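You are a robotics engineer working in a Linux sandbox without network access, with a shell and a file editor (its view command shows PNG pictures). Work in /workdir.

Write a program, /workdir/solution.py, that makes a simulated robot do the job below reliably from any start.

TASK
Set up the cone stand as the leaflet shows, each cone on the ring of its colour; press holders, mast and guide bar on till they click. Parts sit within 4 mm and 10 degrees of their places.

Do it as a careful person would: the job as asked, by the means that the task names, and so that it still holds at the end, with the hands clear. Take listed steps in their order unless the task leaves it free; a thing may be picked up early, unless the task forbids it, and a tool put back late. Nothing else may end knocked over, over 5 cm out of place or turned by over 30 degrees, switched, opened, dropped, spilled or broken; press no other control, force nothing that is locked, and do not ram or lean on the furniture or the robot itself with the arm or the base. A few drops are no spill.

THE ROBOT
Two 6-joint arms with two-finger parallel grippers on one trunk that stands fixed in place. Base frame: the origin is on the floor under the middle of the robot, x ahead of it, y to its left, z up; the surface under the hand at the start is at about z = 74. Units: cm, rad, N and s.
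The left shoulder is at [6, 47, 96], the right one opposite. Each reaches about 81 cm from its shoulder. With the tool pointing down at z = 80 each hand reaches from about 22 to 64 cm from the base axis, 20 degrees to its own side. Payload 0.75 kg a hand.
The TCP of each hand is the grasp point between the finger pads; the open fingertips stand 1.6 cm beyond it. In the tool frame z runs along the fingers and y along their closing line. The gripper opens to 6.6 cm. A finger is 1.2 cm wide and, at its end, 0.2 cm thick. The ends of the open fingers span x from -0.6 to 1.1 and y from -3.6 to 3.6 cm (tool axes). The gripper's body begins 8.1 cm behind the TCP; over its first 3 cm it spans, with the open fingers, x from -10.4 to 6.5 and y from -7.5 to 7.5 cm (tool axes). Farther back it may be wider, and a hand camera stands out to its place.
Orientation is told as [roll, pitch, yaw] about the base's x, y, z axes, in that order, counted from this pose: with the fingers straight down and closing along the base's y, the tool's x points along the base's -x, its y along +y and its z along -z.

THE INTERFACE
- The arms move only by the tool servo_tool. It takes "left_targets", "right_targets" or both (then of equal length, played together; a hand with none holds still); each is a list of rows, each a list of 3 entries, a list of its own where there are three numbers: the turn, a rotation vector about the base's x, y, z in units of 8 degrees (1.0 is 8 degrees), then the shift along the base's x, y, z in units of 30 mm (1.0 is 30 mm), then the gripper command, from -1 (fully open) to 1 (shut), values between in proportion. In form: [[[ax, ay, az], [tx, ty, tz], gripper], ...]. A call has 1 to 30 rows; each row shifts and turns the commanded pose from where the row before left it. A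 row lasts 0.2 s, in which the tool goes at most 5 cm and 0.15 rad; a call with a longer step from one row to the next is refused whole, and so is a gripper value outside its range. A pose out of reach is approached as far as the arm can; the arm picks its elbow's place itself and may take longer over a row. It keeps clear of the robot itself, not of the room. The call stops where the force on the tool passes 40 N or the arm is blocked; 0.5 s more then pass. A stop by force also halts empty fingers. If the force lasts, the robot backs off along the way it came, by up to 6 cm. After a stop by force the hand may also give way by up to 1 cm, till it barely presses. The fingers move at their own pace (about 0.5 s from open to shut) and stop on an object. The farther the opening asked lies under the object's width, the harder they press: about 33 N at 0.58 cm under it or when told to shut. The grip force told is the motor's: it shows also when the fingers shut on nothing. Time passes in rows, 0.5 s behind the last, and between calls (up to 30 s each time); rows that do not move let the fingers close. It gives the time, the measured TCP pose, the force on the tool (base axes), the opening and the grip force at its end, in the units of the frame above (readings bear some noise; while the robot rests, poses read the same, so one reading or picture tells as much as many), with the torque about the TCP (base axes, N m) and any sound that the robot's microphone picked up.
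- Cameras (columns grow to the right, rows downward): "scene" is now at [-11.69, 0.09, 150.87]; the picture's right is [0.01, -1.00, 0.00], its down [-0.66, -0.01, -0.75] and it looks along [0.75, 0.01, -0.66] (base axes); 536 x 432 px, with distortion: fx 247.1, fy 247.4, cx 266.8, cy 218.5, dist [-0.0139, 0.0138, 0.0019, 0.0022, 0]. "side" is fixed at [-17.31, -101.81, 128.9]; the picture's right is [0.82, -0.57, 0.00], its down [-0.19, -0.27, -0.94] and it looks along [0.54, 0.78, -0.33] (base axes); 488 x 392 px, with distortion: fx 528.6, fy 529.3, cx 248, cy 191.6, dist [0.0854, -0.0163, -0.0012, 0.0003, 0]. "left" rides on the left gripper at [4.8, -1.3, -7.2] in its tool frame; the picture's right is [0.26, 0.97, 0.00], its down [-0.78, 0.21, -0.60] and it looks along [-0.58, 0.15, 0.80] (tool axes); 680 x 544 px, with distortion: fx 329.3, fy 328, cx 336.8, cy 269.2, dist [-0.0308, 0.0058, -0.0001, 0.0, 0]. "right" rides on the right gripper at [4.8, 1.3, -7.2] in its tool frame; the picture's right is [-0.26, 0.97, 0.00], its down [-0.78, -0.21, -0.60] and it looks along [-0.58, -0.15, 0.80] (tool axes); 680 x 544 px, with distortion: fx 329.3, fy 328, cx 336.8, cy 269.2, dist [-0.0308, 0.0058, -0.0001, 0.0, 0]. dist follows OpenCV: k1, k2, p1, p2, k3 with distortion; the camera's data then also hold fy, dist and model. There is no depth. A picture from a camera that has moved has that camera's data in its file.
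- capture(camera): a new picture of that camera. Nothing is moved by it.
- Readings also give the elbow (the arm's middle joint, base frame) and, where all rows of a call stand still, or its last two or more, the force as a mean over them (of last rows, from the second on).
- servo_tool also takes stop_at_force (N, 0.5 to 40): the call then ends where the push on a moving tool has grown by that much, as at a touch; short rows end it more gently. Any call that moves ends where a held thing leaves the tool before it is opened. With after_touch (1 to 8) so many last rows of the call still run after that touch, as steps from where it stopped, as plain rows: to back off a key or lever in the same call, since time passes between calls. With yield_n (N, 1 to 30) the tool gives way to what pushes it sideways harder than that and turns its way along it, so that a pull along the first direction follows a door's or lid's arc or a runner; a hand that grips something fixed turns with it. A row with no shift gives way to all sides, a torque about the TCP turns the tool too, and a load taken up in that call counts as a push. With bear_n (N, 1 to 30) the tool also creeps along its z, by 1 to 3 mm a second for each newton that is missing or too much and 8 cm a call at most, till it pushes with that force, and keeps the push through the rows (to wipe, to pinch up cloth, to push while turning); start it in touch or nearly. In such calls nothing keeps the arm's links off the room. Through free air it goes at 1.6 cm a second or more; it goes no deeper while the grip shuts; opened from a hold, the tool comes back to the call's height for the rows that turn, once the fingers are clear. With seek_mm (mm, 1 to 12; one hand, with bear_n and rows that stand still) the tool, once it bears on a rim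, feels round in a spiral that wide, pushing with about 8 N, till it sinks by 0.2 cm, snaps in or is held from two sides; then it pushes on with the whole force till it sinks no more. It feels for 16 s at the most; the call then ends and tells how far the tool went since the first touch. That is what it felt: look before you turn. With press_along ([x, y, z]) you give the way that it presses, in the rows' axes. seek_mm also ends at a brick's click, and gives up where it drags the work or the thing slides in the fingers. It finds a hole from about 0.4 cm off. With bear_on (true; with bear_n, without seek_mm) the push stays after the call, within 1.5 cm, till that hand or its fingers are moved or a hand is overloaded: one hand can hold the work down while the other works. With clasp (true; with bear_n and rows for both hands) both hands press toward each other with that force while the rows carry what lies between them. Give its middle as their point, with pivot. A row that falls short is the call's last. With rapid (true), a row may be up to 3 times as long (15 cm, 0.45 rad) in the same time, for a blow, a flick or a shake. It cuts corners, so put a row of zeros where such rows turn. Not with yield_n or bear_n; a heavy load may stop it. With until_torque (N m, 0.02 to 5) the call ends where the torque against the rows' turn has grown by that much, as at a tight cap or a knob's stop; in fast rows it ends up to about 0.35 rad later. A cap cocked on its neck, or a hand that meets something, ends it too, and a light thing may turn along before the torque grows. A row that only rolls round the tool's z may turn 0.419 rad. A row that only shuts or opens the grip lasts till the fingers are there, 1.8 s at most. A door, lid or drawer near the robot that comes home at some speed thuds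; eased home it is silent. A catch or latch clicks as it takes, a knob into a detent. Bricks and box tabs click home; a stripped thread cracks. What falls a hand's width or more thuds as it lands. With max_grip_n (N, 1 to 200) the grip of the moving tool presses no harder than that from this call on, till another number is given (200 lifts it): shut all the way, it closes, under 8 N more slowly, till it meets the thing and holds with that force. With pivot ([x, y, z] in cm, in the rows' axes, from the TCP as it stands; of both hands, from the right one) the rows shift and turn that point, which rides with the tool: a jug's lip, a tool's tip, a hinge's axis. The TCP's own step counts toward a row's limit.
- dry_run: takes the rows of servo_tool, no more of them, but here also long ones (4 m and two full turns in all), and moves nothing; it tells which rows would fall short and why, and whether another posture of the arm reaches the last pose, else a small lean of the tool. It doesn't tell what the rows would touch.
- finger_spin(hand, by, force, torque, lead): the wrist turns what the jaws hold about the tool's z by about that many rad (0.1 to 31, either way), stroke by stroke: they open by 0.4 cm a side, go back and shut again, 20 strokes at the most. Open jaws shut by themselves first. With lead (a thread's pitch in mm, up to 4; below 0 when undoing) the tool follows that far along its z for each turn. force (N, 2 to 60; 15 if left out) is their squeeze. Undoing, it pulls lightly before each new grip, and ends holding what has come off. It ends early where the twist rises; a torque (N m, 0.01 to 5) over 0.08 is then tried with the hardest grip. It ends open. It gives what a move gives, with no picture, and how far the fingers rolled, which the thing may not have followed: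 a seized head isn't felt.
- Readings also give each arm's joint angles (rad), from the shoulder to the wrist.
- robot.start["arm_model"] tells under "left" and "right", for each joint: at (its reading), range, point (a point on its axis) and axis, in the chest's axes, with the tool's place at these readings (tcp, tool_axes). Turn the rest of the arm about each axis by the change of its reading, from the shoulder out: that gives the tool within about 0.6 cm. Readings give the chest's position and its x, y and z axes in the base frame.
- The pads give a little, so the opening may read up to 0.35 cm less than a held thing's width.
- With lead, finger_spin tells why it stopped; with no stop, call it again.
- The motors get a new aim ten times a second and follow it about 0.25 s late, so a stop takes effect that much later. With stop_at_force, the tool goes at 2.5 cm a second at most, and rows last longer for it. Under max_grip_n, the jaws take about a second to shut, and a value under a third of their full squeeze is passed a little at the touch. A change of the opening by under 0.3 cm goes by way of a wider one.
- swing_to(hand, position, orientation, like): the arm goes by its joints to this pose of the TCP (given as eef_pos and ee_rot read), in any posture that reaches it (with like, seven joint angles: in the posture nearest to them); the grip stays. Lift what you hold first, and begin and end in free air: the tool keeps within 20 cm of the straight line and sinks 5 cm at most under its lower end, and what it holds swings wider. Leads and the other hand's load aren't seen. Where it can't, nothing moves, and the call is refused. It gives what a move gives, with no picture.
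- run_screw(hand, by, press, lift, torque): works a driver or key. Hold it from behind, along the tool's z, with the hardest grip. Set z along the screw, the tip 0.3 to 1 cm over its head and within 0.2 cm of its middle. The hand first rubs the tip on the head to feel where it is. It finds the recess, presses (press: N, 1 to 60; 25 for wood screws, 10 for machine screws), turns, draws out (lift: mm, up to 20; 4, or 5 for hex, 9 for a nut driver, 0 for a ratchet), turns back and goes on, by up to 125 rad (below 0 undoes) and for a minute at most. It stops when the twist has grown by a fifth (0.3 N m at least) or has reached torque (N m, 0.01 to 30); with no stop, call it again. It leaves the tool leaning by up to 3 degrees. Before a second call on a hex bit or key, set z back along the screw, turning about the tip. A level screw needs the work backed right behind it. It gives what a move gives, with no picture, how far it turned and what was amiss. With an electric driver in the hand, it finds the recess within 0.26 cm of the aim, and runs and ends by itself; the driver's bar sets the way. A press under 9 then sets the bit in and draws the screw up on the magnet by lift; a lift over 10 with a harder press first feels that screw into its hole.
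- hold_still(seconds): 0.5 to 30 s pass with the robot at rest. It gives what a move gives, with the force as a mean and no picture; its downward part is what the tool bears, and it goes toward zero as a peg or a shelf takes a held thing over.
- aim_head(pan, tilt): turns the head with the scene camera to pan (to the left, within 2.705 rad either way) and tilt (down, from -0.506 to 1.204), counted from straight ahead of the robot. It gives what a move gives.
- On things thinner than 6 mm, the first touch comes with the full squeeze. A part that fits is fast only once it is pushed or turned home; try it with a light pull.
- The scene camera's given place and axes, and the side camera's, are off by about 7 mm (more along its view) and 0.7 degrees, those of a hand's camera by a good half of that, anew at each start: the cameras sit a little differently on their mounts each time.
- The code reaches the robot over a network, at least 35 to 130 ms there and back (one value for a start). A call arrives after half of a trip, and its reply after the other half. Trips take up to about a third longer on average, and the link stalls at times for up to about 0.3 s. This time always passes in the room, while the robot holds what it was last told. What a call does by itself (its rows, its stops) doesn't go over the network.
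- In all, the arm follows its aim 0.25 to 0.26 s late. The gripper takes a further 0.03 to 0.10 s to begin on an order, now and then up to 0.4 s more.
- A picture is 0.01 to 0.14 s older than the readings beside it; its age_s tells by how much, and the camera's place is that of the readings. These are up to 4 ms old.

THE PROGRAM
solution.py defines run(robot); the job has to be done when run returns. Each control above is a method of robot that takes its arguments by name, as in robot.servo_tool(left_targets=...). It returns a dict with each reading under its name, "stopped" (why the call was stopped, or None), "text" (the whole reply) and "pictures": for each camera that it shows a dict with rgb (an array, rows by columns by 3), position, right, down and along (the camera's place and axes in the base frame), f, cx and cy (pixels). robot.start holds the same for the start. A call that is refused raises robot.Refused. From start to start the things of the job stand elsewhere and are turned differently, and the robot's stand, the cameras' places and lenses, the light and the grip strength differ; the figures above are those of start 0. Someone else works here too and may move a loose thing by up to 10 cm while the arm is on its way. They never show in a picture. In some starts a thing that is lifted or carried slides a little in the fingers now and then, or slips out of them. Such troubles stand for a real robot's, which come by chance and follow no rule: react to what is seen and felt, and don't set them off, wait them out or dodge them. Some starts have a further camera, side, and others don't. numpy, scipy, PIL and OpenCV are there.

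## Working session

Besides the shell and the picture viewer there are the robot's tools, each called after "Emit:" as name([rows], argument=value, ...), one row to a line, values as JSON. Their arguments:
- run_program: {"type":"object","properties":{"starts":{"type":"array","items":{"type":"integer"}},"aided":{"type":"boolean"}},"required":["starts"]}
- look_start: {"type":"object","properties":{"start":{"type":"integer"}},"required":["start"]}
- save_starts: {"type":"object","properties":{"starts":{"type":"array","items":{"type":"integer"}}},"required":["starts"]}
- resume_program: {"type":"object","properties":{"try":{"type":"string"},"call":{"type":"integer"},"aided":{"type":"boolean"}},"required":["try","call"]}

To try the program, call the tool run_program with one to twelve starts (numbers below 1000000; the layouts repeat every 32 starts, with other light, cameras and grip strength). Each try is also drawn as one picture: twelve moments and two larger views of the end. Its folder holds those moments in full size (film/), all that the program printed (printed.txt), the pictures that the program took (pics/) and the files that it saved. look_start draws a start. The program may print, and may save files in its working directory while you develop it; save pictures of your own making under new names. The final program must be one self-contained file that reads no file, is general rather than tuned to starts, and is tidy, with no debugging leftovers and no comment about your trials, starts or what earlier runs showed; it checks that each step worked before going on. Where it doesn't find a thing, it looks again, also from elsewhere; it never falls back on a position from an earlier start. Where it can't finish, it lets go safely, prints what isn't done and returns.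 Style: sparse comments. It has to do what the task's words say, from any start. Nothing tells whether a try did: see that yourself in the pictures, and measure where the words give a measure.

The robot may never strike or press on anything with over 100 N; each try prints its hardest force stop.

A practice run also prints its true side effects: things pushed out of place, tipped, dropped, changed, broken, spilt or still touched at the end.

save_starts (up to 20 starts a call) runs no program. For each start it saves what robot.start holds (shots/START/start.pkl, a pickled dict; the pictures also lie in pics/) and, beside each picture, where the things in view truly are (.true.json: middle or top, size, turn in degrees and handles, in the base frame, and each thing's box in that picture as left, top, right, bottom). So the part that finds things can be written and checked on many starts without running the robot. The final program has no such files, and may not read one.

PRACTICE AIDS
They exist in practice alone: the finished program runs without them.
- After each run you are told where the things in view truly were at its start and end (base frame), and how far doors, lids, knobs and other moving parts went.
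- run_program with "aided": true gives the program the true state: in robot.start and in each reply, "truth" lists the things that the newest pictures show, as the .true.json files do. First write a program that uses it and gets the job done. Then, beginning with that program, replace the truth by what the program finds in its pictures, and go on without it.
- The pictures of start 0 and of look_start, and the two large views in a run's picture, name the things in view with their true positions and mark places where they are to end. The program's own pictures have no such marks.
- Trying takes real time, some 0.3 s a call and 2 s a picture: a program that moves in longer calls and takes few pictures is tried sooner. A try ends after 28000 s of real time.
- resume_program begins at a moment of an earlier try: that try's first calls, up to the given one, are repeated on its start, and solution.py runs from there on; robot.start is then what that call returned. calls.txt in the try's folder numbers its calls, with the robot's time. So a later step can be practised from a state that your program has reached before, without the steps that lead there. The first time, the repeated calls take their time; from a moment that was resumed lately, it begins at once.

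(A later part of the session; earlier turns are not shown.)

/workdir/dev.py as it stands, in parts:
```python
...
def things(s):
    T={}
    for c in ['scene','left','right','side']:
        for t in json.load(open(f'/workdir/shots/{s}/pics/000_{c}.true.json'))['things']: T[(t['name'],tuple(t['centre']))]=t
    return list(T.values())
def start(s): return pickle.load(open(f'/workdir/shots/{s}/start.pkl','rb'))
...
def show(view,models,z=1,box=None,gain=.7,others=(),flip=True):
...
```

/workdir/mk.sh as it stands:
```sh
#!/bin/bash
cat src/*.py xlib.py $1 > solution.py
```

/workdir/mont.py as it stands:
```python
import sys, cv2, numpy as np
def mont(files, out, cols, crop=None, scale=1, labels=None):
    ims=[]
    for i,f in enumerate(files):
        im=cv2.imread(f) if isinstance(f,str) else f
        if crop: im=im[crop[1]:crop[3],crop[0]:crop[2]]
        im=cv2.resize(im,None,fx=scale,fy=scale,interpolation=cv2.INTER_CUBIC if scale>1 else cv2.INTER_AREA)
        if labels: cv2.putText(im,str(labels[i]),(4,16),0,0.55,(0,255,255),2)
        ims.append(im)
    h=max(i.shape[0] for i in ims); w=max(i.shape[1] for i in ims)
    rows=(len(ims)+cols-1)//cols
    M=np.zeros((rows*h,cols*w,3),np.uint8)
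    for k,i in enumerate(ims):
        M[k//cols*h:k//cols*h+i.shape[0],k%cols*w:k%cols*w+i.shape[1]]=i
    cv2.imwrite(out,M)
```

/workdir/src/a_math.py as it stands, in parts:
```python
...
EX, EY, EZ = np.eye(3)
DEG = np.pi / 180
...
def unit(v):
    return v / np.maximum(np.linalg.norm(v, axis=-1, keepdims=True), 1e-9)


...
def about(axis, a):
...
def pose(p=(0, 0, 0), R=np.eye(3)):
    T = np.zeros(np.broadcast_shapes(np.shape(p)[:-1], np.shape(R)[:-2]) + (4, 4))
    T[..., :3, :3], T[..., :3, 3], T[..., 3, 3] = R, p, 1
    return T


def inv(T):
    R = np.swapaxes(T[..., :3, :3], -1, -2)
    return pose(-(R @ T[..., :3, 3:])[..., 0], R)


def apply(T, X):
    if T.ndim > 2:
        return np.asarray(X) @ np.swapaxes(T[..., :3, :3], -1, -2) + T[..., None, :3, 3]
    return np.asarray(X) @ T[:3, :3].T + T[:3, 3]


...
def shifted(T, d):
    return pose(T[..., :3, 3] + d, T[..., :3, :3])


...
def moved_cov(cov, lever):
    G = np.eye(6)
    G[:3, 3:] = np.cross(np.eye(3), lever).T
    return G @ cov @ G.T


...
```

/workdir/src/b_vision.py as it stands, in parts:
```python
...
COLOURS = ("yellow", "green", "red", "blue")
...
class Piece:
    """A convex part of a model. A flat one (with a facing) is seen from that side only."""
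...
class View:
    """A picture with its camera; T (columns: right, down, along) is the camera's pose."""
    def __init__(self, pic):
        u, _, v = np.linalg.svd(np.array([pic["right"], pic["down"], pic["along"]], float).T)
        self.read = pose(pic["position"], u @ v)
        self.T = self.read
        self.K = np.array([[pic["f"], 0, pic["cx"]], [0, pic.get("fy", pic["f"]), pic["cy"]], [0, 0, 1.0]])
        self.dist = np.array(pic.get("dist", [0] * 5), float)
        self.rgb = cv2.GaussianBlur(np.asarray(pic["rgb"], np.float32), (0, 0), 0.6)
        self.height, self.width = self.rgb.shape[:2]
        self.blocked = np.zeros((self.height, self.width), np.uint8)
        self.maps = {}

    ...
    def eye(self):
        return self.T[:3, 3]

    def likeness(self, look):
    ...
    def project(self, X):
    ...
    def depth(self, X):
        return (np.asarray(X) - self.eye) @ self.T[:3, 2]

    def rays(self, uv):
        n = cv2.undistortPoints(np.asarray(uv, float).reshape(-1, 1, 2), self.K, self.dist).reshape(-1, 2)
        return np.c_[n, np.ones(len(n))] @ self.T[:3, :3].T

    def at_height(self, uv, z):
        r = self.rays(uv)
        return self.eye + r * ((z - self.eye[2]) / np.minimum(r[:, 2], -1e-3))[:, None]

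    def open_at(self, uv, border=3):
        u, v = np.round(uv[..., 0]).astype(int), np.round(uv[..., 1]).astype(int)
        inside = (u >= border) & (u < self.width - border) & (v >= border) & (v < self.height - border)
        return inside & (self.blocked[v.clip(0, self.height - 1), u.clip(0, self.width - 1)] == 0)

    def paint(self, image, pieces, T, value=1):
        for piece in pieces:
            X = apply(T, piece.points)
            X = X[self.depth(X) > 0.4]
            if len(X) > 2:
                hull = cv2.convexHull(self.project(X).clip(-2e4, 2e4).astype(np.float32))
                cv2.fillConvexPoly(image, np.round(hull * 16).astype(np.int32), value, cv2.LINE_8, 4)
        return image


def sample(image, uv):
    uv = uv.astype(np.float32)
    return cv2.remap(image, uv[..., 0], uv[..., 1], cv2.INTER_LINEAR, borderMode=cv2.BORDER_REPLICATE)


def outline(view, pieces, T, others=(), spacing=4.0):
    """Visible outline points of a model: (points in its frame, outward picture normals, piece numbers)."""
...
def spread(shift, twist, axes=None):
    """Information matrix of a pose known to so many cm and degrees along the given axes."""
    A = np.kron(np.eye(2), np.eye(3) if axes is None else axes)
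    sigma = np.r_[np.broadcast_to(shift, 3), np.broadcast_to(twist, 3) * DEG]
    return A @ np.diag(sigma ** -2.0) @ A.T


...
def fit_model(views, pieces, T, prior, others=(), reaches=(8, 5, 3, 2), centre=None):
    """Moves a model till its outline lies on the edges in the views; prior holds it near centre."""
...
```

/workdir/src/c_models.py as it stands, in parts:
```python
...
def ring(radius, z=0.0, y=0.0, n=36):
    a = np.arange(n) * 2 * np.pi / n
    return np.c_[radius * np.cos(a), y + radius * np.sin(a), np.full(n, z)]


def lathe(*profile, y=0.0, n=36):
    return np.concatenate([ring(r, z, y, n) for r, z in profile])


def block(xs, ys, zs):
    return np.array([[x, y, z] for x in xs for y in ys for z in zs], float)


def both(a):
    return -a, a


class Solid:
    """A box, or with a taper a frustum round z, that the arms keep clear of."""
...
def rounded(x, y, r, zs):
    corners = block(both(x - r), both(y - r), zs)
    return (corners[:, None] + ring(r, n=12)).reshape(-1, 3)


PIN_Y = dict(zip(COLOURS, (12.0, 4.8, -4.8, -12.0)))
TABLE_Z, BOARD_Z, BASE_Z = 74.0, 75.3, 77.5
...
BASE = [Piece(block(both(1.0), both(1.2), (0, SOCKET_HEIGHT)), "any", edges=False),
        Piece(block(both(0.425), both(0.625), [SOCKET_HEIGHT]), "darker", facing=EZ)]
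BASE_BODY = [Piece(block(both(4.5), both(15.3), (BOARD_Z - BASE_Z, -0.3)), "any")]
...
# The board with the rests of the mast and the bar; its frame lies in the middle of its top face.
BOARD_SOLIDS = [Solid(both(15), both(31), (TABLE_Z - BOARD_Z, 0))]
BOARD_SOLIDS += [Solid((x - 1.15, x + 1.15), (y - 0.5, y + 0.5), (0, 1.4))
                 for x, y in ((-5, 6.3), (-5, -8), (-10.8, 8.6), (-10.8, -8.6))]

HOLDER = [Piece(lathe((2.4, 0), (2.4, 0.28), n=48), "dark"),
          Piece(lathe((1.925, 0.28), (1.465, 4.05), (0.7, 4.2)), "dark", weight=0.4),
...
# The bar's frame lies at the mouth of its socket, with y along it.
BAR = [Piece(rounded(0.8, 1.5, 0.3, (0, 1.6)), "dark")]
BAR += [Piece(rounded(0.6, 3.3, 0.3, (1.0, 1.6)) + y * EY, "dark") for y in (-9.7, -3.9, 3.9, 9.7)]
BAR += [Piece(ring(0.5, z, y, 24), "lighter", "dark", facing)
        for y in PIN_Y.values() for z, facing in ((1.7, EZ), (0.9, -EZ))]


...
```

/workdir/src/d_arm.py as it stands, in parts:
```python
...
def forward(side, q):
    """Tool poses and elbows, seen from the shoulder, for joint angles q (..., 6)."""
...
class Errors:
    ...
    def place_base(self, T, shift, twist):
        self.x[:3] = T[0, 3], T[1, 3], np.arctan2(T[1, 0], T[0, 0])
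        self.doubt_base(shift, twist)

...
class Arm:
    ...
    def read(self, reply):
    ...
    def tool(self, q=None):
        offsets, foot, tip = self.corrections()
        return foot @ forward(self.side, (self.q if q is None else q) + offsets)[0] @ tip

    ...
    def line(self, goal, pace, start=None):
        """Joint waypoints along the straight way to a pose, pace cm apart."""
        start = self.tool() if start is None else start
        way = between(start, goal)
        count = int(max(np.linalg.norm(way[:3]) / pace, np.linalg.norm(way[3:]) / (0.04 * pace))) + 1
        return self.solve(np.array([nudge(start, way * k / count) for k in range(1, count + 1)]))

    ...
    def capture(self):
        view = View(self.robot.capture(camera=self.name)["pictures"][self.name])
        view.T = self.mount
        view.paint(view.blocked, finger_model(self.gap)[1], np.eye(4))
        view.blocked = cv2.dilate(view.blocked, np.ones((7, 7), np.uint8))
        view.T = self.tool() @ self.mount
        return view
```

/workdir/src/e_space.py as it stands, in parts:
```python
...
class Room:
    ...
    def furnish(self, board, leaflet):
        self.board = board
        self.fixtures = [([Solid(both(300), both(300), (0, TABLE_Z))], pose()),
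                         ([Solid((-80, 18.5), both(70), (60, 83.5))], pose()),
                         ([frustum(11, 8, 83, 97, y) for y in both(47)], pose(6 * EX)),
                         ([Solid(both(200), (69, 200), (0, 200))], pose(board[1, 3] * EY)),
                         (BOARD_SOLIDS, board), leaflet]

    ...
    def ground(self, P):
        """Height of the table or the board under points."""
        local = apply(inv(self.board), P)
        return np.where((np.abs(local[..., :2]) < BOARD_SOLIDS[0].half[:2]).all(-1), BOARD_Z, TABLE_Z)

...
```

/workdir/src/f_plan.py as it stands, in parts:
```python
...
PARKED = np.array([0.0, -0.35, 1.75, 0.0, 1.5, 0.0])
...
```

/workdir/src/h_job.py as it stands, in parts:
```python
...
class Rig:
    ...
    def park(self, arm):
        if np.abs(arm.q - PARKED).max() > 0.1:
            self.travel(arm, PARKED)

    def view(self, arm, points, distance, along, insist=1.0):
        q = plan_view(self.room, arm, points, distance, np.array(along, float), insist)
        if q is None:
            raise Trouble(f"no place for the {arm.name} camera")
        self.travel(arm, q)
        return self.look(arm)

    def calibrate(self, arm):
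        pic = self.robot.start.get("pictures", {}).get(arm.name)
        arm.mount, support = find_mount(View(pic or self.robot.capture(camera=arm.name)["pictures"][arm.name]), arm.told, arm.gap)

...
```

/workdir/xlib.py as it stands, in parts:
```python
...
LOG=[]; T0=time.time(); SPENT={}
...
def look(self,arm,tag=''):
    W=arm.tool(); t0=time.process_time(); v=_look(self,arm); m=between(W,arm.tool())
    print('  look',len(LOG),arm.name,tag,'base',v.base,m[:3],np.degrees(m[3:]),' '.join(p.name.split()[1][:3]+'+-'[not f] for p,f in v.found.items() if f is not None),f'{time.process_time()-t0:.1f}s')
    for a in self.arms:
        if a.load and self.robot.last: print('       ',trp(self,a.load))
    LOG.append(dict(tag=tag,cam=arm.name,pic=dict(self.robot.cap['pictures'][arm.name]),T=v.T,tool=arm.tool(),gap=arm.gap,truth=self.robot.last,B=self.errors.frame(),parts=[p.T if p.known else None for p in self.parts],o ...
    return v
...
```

View /workdir/v/a.png

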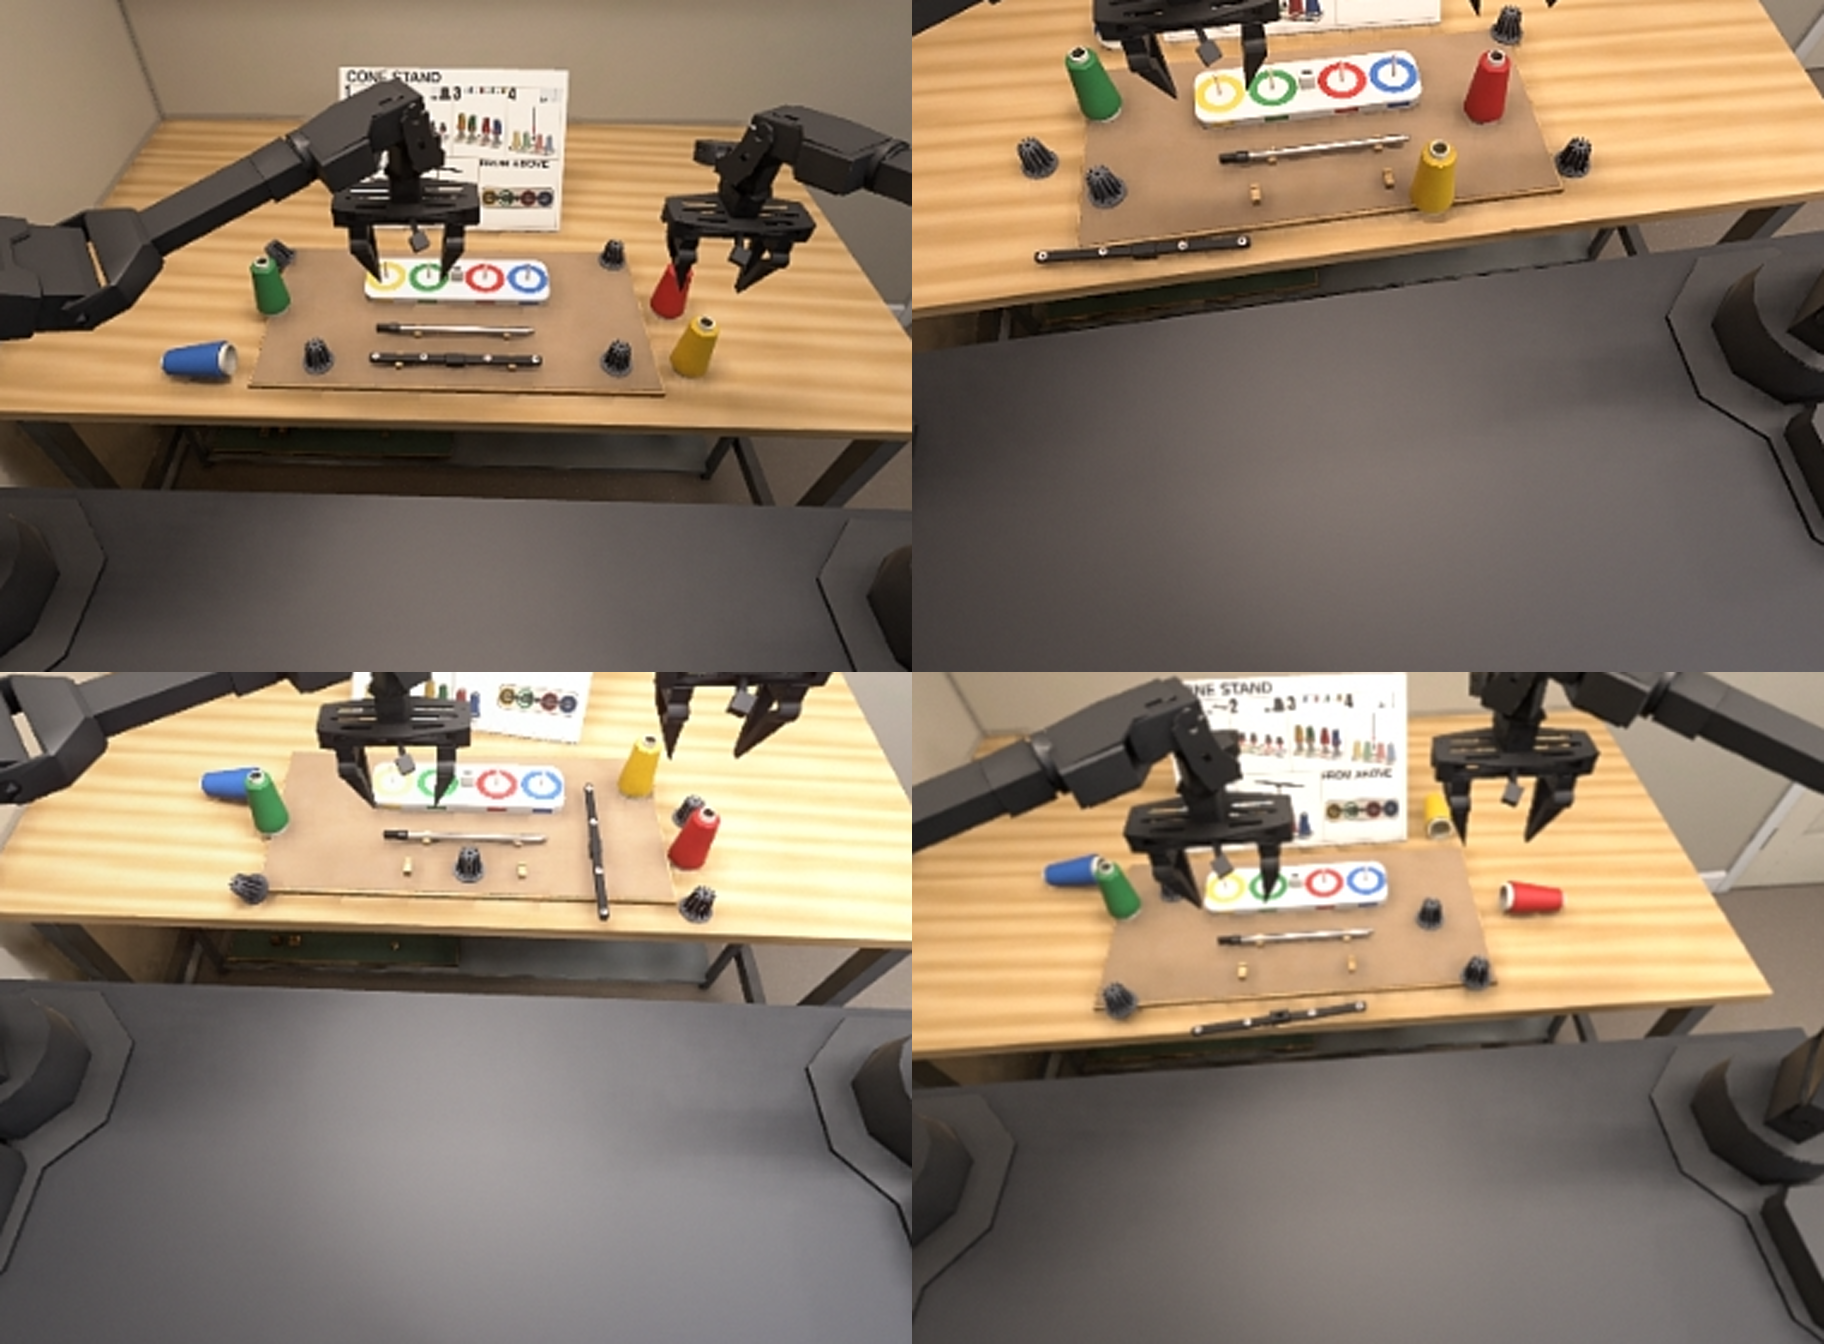

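```bash
cd /workdir && python3 -c "
from dev import *
names=set()
im=np.full((700,1100,3),255,np.uint8)
P=lambda x,y:(int(550-y*10),int(400-x*10))
cv2.rectangle(im,P(9.5,31),P(-20.5,-31),(150,150,150)); cv2.rectangle(im,P(4.6,15.5),P(-4.6,-15.5),(0,0,0)); cv2.line(im,P(-25,55),P(-25,-55),(0,0,0))
for n in range(32):
    T=things(n); b=np.array([t for t in T if t['name']=='stand base'][0]['centre'])
    for t in T:
        names.add(t['name']); c=np.array(t['centre'])-b
        col={'overlock cone':(0,0,255),'cone holder':(0,0,0),'guide bar':(255,0,0),'stand mast':(0,160,0)}.get(t['name'])
        if col: cv2.circle(im,P(*c[:2]),6,col,-1 if t['tilt']<45 else 2)
        if 'leaf' in t['name'] and n<10: print(n,c,t['size'],t['yaw'],t['tilt'],t['foot_top_z'])
        if 'board' in t['name'] and (abs(c[0]+5.5)>.05 or abs(c[1])>.05): print('board',n,c)
    k=[t['name'] for t in T]; 
    if k.count('overlock cone')!=4 or k.count('cone holder')!=4 or k.count('guide bar')!=1: print(n,'counts',k.count('overlock cone'),k.count('cone holder'),k.count('guide bar'))
print(names)
s=start(0); side=cv2.resize(np.asarray(s['pictures']['side']['rgb'])[...,::-1],None,fx=1.78,fy=1.78)
out=np.full((700,1100+side.shape[1],3),255,np.uint8); out[:,:1100]=im; out[:side.shape[0],1100:]=side
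cv2.imwrite('v/a.png',out)
print(forward(1,PARKED)[0][:3,3]+[6,-47,96], forward(1,PARKED)[0][:3,2])
print([ (np.round(start(n)['left_eef_pos']),np.round(start(n)['right_eef_pos'])) for n in range(0,32,4)])
"
```

```text
1 [22.8  7.   9. ] [42.0, 19.3, 26.5] -91.0 0 [74.0, 100.5]
3 [26.2 -2.7  9. ] [42.0, 19.3, 26.5] -88.0 0 [74.0, 100.5]
5 [24.1  0.1  9. ] [42.0, 19.3, 26.5] -82.0 0 [74.0, 100.5]
9 [24.3  8.8  9. ] [42.0, 19.3, 26.5] -89.0 0 [74.0, 100.5]
{'guide bar', 'cone holder', 'cone stand leaflet', 'stand base', 'overlock cone', 'stand mast', 'cone stand board'}
[ 35.65 -47.   111.93] [ 0.24  0.   -0.97]
[(array([ 35.,   6., 103.]), array([ 37., -30., 100.])), (array([ 35.,   7., 100.]), array([ 35., -23., 106.])), (array([ 27.,  10., 106.]), array([ 32., -14., 100.])), (array([34., 10., 97.]), array([ 41., -32., 100.])), (array([ 35.,   5., 100.]), array([ 31., -17., 106.])), (array([35.,  5., 97.]), array([ 45., -32., 100.])), (array([ 34.,  11., 101.]), array([ 36., -21., 105.])), (array([ 26.,  12., 107.]), array([ 38., -18., 100.]))]
```

View /workdir/v/a.png

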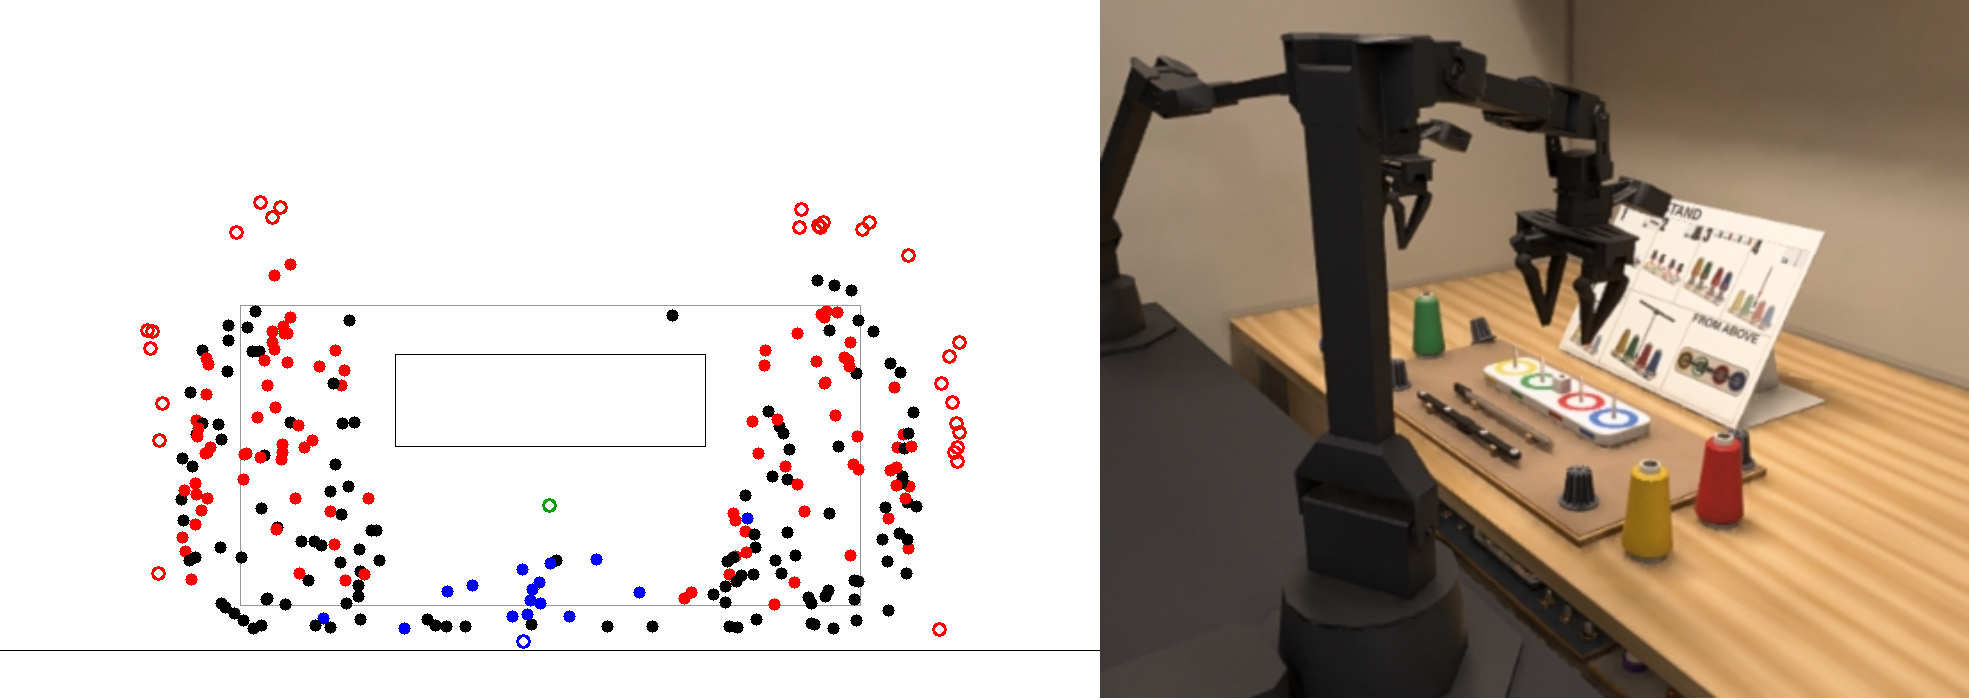

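```bash
cd /workdir && cp -r src src_old2 && python3 - <<'EOF'
import re
p='src/c_models.py'; s=open(p).read()
s=s.replace('''BAR = [Piece(rounded(0.8, 1.5, 0.3, (0, 1.6)), "dark")]
BAR += [Piece(rounded(0.6, 3.3, 0.3, (1.0, 1.6)) + y * EY, "dark") for y in (-9.7, -3.9, 3.9, 9.7)]
BAR += [Piece(ring(0.5, z, y, 24), "lighter", "dark", facing)
        for y in PIN_Y.values() for z, facing in ((1.7, EZ), (0.9, -EZ))]
''','''BAR = [Piece(rounded(0.79, 1.5, 0.3, (0, 1.65)), "dark")]
BAR += [Piece(rounded(0.65, 3.3, 0.4, (0.885, 1.55)) + y * EY, "dark") for y in (-9.7, -3.9, 3.9, 9.7)]
BAR += [Piece(ring(0.48, z, y, 24), "lighter", "dark", facing)
        for y in PIN_Y.values() for z, facing in ((1.62, EZ), (0.85, -EZ))]
''')
s=s.replace('''BOARD_SOLIDS = [Solid(both(15), both(31), (TABLE_Z - BOARD_Z, 0))]
''','''BOARD = [Piece(block(both(15), both(31), (TABLE_Z - BOARD_Z, 0)), "darker")]
TABLE_TOP = [Piece(block((-19.3, 45), both(62), [TABLE_Z - BOARD_Z]), "any", facing=EZ)]
BOARD_SOLIDS = [Solid(both(15), both(31), (TABLE_Z - BOARD_Z, 0))]
''')
s=s.replace('''HOLDER = [Piece(lathe((2.4, 0)''','''# The leaflet's frame lies in the middle of its lower edge, with z up its face.
LEAFLET = [Piece(block([0], both(21), (0, 28.2)), "white", facing=-EX)]
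LEAFLET_SOLIDS = [Solid((-0.5, 2), both(21.5), (0, 28.7)), Solid((0, 18), both(16), (0, 14)), Solid((0, 9), both(16), (0, 24))]
LEAFLET_LEAN = 0.35

HOLDER = [Piece(lathe((2.4, 0)''')
open(p,'w').write(s)

p='src/b_vision.py'; s=open(p).read()
s=s.replace('''    def paint(self, image, pieces, T, value=1):''','''    def patch(self, point, half, scale):
        """A view of what lies within half (cm) round a point, at scale pixels a cm, and a way to cut maps to it."""
        zoom, size = scale * self.depth(point) / self.K[0, 0], int(2 * half * scale)
        A = np.r_[np.c_[zoom * np.eye(2), size / 2 - zoom * self.project(point)], [[0, 0, 1]]]
        small = copy.copy(self)
        small.K, small.width, small.height = A @ self.K, size, size
        return small, lambda image: cv2.warpAffine(cv2.GaussianBlur(image, (0, 0), 0.35 / zoom), A[:2], (size, size))

    def blank(self):
        return np.zeros((self.height, self.width), np.uint8)

    def paint(self, image, pieces, T, value=1):''')
s=s.replace("self.blocked = np.zeros((self.height, self.width), np.uint8)","self.blocked = self.blank()")
open(p,'w').write(s)
EOF
cat > src/g_find.py <<'EOF'


# ---------------------------------------------------------------- finding things anywhere in a picture

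def grown(mask, pixels):
    return cv2.dilate(mask, cv2.getStructuringElement(cv2.MORPH_ELLIPSE, (2 * int(pixels) + 1,) * 2))


def likeness_at(view, look, X):
    uv = view.project(X)
    return sample(view.likeness(look), uv) * view.open_at(uv)


def guess_base(view):
    """The pose in which the base's four colour rings, each with white round it, best match the picture."""
    step = 0.4
    xs, ys = np.arange(24, 82, step), np.arange(-45, 45, step)
    grid = np.stack([*np.meshgrid(xs, ys, indexing="ij"), np.full((len(xs), len(ys)), BASE_Z)], -1)
    radius = np.hypot(*np.mgrid[-11:12, -11:12]) * step

    def share(look, inner, outer):
        band = ((radius > inner) & (radius < outer)).astype(np.float32)
        return cv2.filter2D(likeness_at(view, look, grid), -1, band / band.sum())

    white, best = share("white", 3.6, 4.4), (0, None)
    rings = {colour: np.sqrt((share(colour, 2.4, 3.3) * white).clip(0)) for colour in COLOURS}
    for yaw in np.arange(-180, 180, 2) * DEG:
        total = sum(np.roll(rings[colour], np.round([y * np.sin(yaw) / step, -y * np.cos(yaw) / step]).astype(int), (0, 1))
                    for colour, y in PIN_Y.items())
        best = max(best, (total.max(), pose(grid.reshape(-1, 3)[total.argmax()], about(2, yaw))), key=lambda b: b[0])
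    return best[1] if best[0] > 1 else None


def find_board(view, base):
    """The board that the base stands on."""
    T = base @ pose([-5.5, 0, BOARD_Z - BASE_Z])
    return fit_model([view], BOARD, T, spread((2, 2, 0.05), (0.1, 0.1, 3)), [(BASE_BODY, base)], (8, 5, 3, 2)).T


def find_leaflet(view, board):
    """The leaflet's pose, by its white face against the table, or None."""
    x, y, yaw = (a.ravel() for a in np.meshgrid(np.arange(12, 45, 1.5), np.arange(-30, 31, 1.5), np.arange(-40, 41, 5) * DEG))
    T = board @ pose(np.c_[x, y, np.full(len(x), TABLE_Z - BOARD_Z)], about(2, yaw) @ about(1, LEAFLET_LEAN))
    rim = lambda d: np.r_[block([0], np.linspace(-18, 18, 7), [d]), block([0], both(21 - d), (4, 10, 16))]
    inside, outside = (likeness_at(view, "white", apply(T, rim(d))).mean(1) for d in (1, -2))
    best = np.argmax(inside - outside)
    if inside[best] - outside[best] < 0.3:
        return None
    return fit_model([view], LEAFLET, T[best], spread((2, 2, 0.1), (0.3, 1, 5)), (), (6, 4, 2)).T


def filled(view, pieces, T, others):
    """How much of a model's visible face has its look."""
    X, _, K = outline(view, pieces, T, others)
    shares = []
    for k in np.unique(K):
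        if pieces[k].look in COLOURS + ("dark",):
            inner = 0.6 * X[K == k] + 0.4 * pieces[k].points.mean(0)
            shares += list(sample(view.likeness(pieces[k].look), view.project(apply(T, inner))[None])[0])
    return np.mean(shares) if len(shares) > 5 else 0.5


def resting(room, part, R, eye, sight):
    """The pose with this turn in which the part has its middle on a line of sight and lies on the ground."""
    P, height = (np.concatenate([p.points for p in part.pieces]) - part.kind.middle) @ R.T, BOARD_Z + 2
    for _ in range(3):
        middle = eye + sight * (height - eye[2]) / min(sight[2], -1e-3)
        height = (room.ground(middle + P) - P[:, 2]).max()
    middle = eye + sight * (height - eye[2]) / min(sight[2], -1e-3)
    return pose(middle - R @ part.kind.middle, R)


def match_shape(view, room, part, evidence, spot):
    """Tries each way the part may rest near a spot; gives (share of its shape that is backed, pose), best first."""
    kind = part.kind
    body = [p for p in part.pieces if p.facing is None and (p.look in part.looks or p.look == "steel")]
    small, cut = view.patch(spot, 1.1 * kind.length + 2, min(45 / kind.length + 1.5, 7))
    evidence, centre = cut(evidence), small.project(spot)
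    trim = int(small.width * 0.22)

    def match(R, liking, pixel):
        T = resting(room, part, R, view.eye, small.rays(pixel)[0])
        shape = small.paint(small.blank(), body, shifted(T, spot - apply(T, kind.middle)))[trim:-trim, trim:-trim]
        shape = small.paint(small.blank(), body, T)
        u, v, w, h = cv2.boundingRect(shape)
        if not w:
            return -np.inf, 0, R, liking, pixel
        sums = cv2.matchTemplate(evidence, shape[v:v + h, u:u + w].astype(np.float32), cv2.TM_CCORR)
        _, most, _, at = cv2.minMaxLoc(sums)
        return most * liking, most / shape.sum(), R, liking, pixel + np.array(at) - [u, v]

    trials = sorted((match(R, liking, centre) for R, liking in kind.rests), key=lambda t: -t[0])
    trials = sorted((match(*t[2:]) for t in trials[:14]), key=lambda t: -t[0])
    return [(share, liking, resting(room, part, R, view.eye, small.rays(pixel)[0])) for _, share, R, liking, pixel in trials]


def find_part(view, room, part, others, unseen, count=1):
    """Fits of a part wherever it lies in the picture, best first. unseen masks what tells nothing."""
    kind, found = part.kind, []
    evidence = (np.max([view.likeness(look) for look in part.looks], 0) * 2 - 0.8).clip(-0.8, 1) * (1 - unseen)
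    scale = view.K[0, 0] / (view.eye[2] - BOARD_Z)
    peaks = cv2.GaussianBlur(evidence, (0, 0), kind.width * scale / 4)
    for _ in range(count + 4):
        _, most, _, at = cv2.minMaxLoc(peaks)
        if most < 0.15 or len(found) >= count + 1:
            break
        spot = view.at_height(at, BOARD_Z + kind.width / 2)[0]
        trials, fits = match_shape(view, room, part, evidence, spot), []
        for share, liking, T in [t for t in trials[:kind.tries] if t[0] > 0.3]:
            prior = np.linalg.inv(moved_cov(np.linalg.inv(spread((1, 1, kind.sag), 8)), -T[:3, :3] @ kind.middle))
            fit = fit_model([view], part.pieces, T, prior, others, (np.clip(0.6 * scale, 3, 10), 4, 2, 2))
            fit.worth = (fit.support + 0.5 * share) * liking * (fit.count > 12 and filled(view, part.pieces, fit.T, others) > 0.35)
            fits.append(fit)
        best = max(fits, key=lambda f: f.worth, default=None)
        cv2.circle(peaks, at, int(kind.width * scale * 0.6) + 2, 0, -1)
        if best and best.worth > 0.65:
            found.append(best)
            taken = grown(view.paint(view.blank(), part.pieces, best.T), 0.5 * scale + 1) > 0
            peaks[taken], evidence[taken] = 0, np.minimum(evidence[taken], 0)
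    return sorted(found, key=lambda f: -f.worth)[:count]
EOF
python3 - <<'EOF'
p='/workdir/src/g_find.py'; s=open(p).read()
s=s.replace('''        shape = small.paint(small.blank(), body, shifted(T, spot - apply(T, kind.middle)))[trim:-trim, trim:-trim]
''','').replace("    trim = int(small.width * 0.22)\n","")
open(p,'w').write(s)
EOF
cat > t13.py <<'EOF'
from dev import *
ims=[]
for n in range(32):
    v=View(start(n)['pictures']['scene']); T=things(n); t0=time.time()
    b=np.array([t for t in T if t['name']=='stand base'][0]['centre']); lf=[t for t in T if 'leaf' in t['name']]
    B=guess_base(v)
    if B is None: print(n,'no base'); continue
    f=fit_model([v],BASE,B,spread((1,1,.05),(.1,.1,3)),(),(3,2,2)); bo=find_board(v,f.T); L=find_leaflet(v,bo)
    yaw=lambda T:np.degrees(np.arctan2(T[1,0],T[0,0]))
    print(n,B[:2,3]-b[:2],f.T[:2,3]-b[:2],f'{yaw(f.T):.1f} s{f.support:.2f}','board',(inv(f.T)@bo)[:2,3],f'{yaw(bo):.1f}','leaf',L is not None and (L[:2,3]+9.65*unit(L[:2,0]),round(yaw(L)-90),round(np.degrees(np.arccos(L[2,2])))),lf and (lf[0]['centre'],lf[0]['yaw']),f'{time.time()-t0:.1f}s')
    if n in (0,1,3,5,9,14): ims.append(show(v,[(BASE,f.T),(BOARD,bo)]+([(LEAFLET,L)] if L is not None else []),2.4,(b+[8,0,0],260,200),1,flip=False))
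mont(ims,'v/a.png',3)
EOF
python3 t13.py
```

```text
0 [ 2.8 -1.1] [ 2.9  -1.01] -0.8 s0.56 board [-6.11  0.19] -0.7 leaf (array([102.31,  -2.8 ]), -96, 20) [] 0.1s
1 [1.4 0.9] [1.52 0.92] -0.6 s0.58 board [-5.62  0.17] -0.1 leaf (array([61.46, -1.04]), -69, 20) ([65.8, -2.5, 87.3], -91.0) 0.1s
2 [ 0.6 -0.5] [ 0.57 -0.55] -0.0 s0.56 board [-5.78 -0.08] -0.1 leaf (array([78.49, -3.92]), -84, 20) [] 0.1s
3 [ 0.8 -1.3] [ 0.79 -1.39] -0.8 s0.72 board [-5.59  0.43] -1.0 leaf (array([75.29,  1.56]), -87, 20) ([74.2, 2.8, 87.3], -88.0) 0.1s
4 [1.  1.1] [1.09 0.95] -0.2 s0.70 board [-5.98  0.19] -0.0 leaf (array([78.3 , -4.54]), -93, 20) [] 0.1s
5 [2.  0.1] [ 1.96 -0.08] 1.3 s0.48 board [-5.88 -0.45] 1.3 leaf (array([74.96,  1.14]), -80, 20) ([72.1, 0.6, 87.3], -82.0) 0.1s
6 [1.6 0.5] [1.51 0.7 ] 0.6 s0.46 board [-6.08 -0.28] 1.0 leaf (array([ 85.96, -12.58]), -93, 20) [] 0.1s
7 [ 0.6 -0.1] [ 0.85 -0.13] 0.3 s0.50 board [-5.84 -0.09] 0.4 leaf (array([80.63, 11.6 ]), -75, 20) [] 0.1s
8 [-1.8 -0.5] [-1.57 -0.56] -0.3 s0.58 board [-5.36 -0.8 ] -0.0 leaf (array([77.44,  7.42]), -103, 20) [] 0.1s
9 [ 2.2 -1.1] [ 2.19 -1.12] 0.4 s0.32 board [-6.1  -0.02] 0.2 leaf (array([80.53, -1.47]), -88, 20) ([77.3, -0.7, 87.3], -89.0) 0.1s
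10 [ 0.8 -0.3] [ 0.75 -0.43] -0.1 s0.48 board [-6.01  0.17] -0.1 leaf (array([76.08, -6.26]), -96, 20) [] 0.1s
11 [-1.2  2.3] [-1.2   2.46] -0.2 s0.43 board [-5.67  0.19] -0.5 leaf (array([94.94,  4.82]), -79, 20) [] 0.1s
12 [-0.2 -0.5] [-0.31 -0.66] 0.0 s0.72 board [-4.45 -0.43] -4.0 leaf (array([ 85.3 , -12.49]), -84, 20) ([74.5, -9.0, 87.3], -91.0) 0.1s
13 [0.2 1.1] [0.33 0.9 ] -0.6 s0.56 board [-5.59  0.55] -0.4 leaf (array([80.38,  5.52]), -85, 20) [] 0.1s
14 no base
15 [-0.2  0.9] [-0.3   0.98] 0.7 s0.66 board [-5.88 -0.01] 0.9 leaf (array([77.36,  3.47]), -93, 20) [] 0.1s
16 [1.  0.1] [0.99 0.01] 0.4 s0.46 board [-5.68  0.01] 0.4 leaf (array([79.91,  0.47]), -82, 20) [] 0.1s
17 [-1.4  0.1] [-1.18 -0.04] -0.1 s0.54 board [-5.27 -0.74] -0.4 leaf (array([74.27, -1.95]), -85, 20) [] 0.1s
18 [1.4 1.1] [1.47 1.06] 0.3 s0.33 board [-5.97  0.06] -0.0 leaf (array([76.84, 10.46]), -94, 20) [] 0.1s
19 [-2.6  0.3] [-2.33  0.16] 0.7 s0.44 board [-5.72 -0.15] 0.5 leaf (array([81.91,  3.43]), -109, 20) ([78.5, 6.1, 87.3], -88.0) 0.1s
20 [-0.8  0.5] [-0.64  0.61] 0.5 s0.79 board [-5.55  0.66] 0.4 leaf (array([83.01,  0.4 ]), -87, 20) ([72.5, 0.9, 87.3], -92.0) 0.1s
21 [-1.2 -0.3] [-1.11 -0.14] -0.4 s0.62 board [-5.77  0.02] -0.2 leaf (array([92.15, -4.68]), -112, 20) [] 0.1s
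22 [0.6 0.7] [0.58 0.83] 1.0 s0.31 board [-6.04  0.29] 0.9 leaf (array([90.37, -4.79]), -95, 20) [] 0.1s
23 [-0.2 -0.9] [-0.   -0.68] 0.4 s0.53 board [-5.87 -0.04] 0.2 leaf (array([80.26,  4.65]), -85, 20) [] 0.1s
24 [ 1.  -1.3] [ 0.87 -1.42] 0.7 s0.71 board [-5.97  0.  ] 0.6 leaf (array([78.44,  1.51]), -83, 20) [] 0.1s
25 [0.6 1.7] [0.73 1.57] -0.1 s0.46 board [-5.75 -0.22] -0.1 leaf (array([89.67,  9.52]), -91, 20) [] 0.1s
26 [ 0.6 -0.5] [ 0.77 -0.57] 0.1 s0.53 board [-5.83 -0.22] 0.2 leaf (array([79.8 , -9.27]), -89, 20) [] 0.1s
27 [ 0.2 -1.3] [ 0.08 -1.46] -0.8 s0.68 board [-5.57  0.61] -0.5 leaf (array([77.97,  4.78]), -87, 20) [] 0.1s
28 [1.  0.1] [1.24 0.24] -0.2 s0.44 board [-6.78  0.12] 1.3 leaf (array([77.89,  9.5 ]), -88, 20) [] 0.1s
29 [0.2 1.5] [0.46 1.64] 1.4 s0.46 board [-5.78 -0.33] 1.2 leaf (array([75.93,  7.75]), -88, 20) [] 0.1s
30 [0.6 0.7] [0.55 0.63] 0.2 s0.60 board [-5.67 -0.35] 0.2 leaf (array([93.11,  6.39]), -101, 20) [] 0.1s
31 [1.6 0.7] [1.55 0.77] 0.8 s0.63 board [-5.92  0.05] 0.8 leaf (array([74.87, -3.78]), -91, 20) [] 0.1s
```

View /workdir/v/a.png

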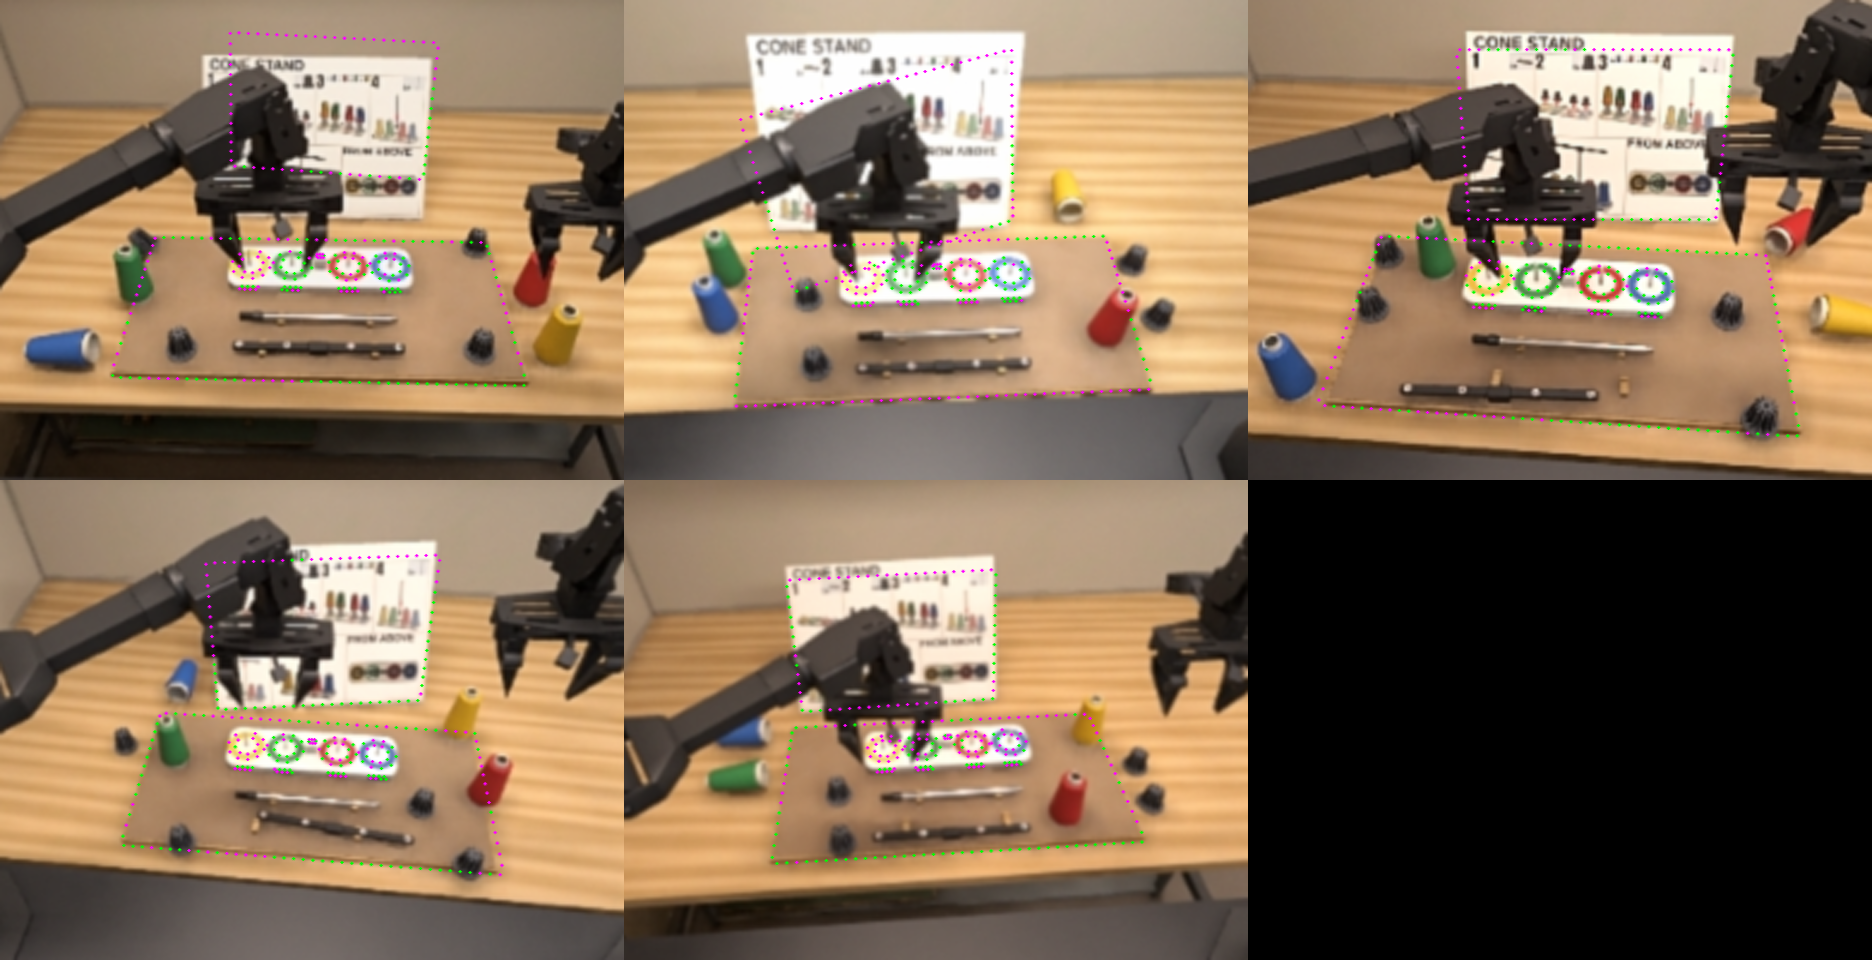

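```bash
cd /workdir && cat > e9.py <<'EOF'
def main(rig):
    room=rig.room; robot=rig.robot; out={'truth0':robot.start.get('truth')}
    for a in rig.arms: rig.calibrate(a)
    rig.errors.place_base(pose([50,0,0]),0,0)
    room.fixtures=[([Solid(both(300),both(300),(0,87)),Solid((55,99),both(40),(0,101))],pose())]
    for a in rig.arms[::-1]: rig.park(a)
    robot.aim_head(pan=0,tilt=0.88)
    cap=robot.capture(camera='scene'); pic=cap['pictures']['scene']; out['scene']=dict(pic=dict(pic),truth=cap.get('truth'),q=[a.q for a in rig.arms]); LOG.append(out)
    v=View(pic); B=guess_base(v); B=fit_model([v],BASE,B,spread((1,1,.05),(.1,.1,3)),(),(3,2,2)).T
    rig.errors.place_base(B,1.5,1); board=find_board(v,B)
    room.furnish(board,([Solid((0,15),both(30),(0,27))],B@pose([12,0,-3.5],about(1,.4))))
    room.fixtures.append(([Solid(both(300),both(300),(0,87))],pose()))
    for a in rig.arms:
        pts=apply(B,np.r_[block((-23,-10,3,18),-a.side*np.array([18,30,42]),[-2]),block((-22,-10,-3,3),(-12,-4,4,12),[0])])
        rig.view(a,pts,40,(0.2,0,-1)); print(a.name,np.degrees(a.q),a.tool()[:3,3])
        if a is rig.left: rig.park(a)
EOF
python3 - <<'EOF'
p='/workdir/src/g_find.py'; s=open(p).read()
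s=s.replace('''    rim = lambda d: np.r_[block([0], np.linspace(-18, 18, 7), [d]), block([0], both(21 - d), (4, 10, 16))]''','''    rim = lambda d: np.r_[block([0], np.linspace(-18, 18, 7), (d, 29.7 - d)), block([0], both(21 - d), (4, 11, 18, 25))]''')
open(p,'w').write(s)
p='/workdir/src/c_models.py'; s=open(p).read()
s=s.replace("(0, 28.2))","(0, 29.7))").replace("LEAFLET_LEAN = 0.35","LEAFLET_LEAN = 0.48")
open(p,'w').write(s)
EOF
./mk.sh e9.py
```

```text
(no output)
```

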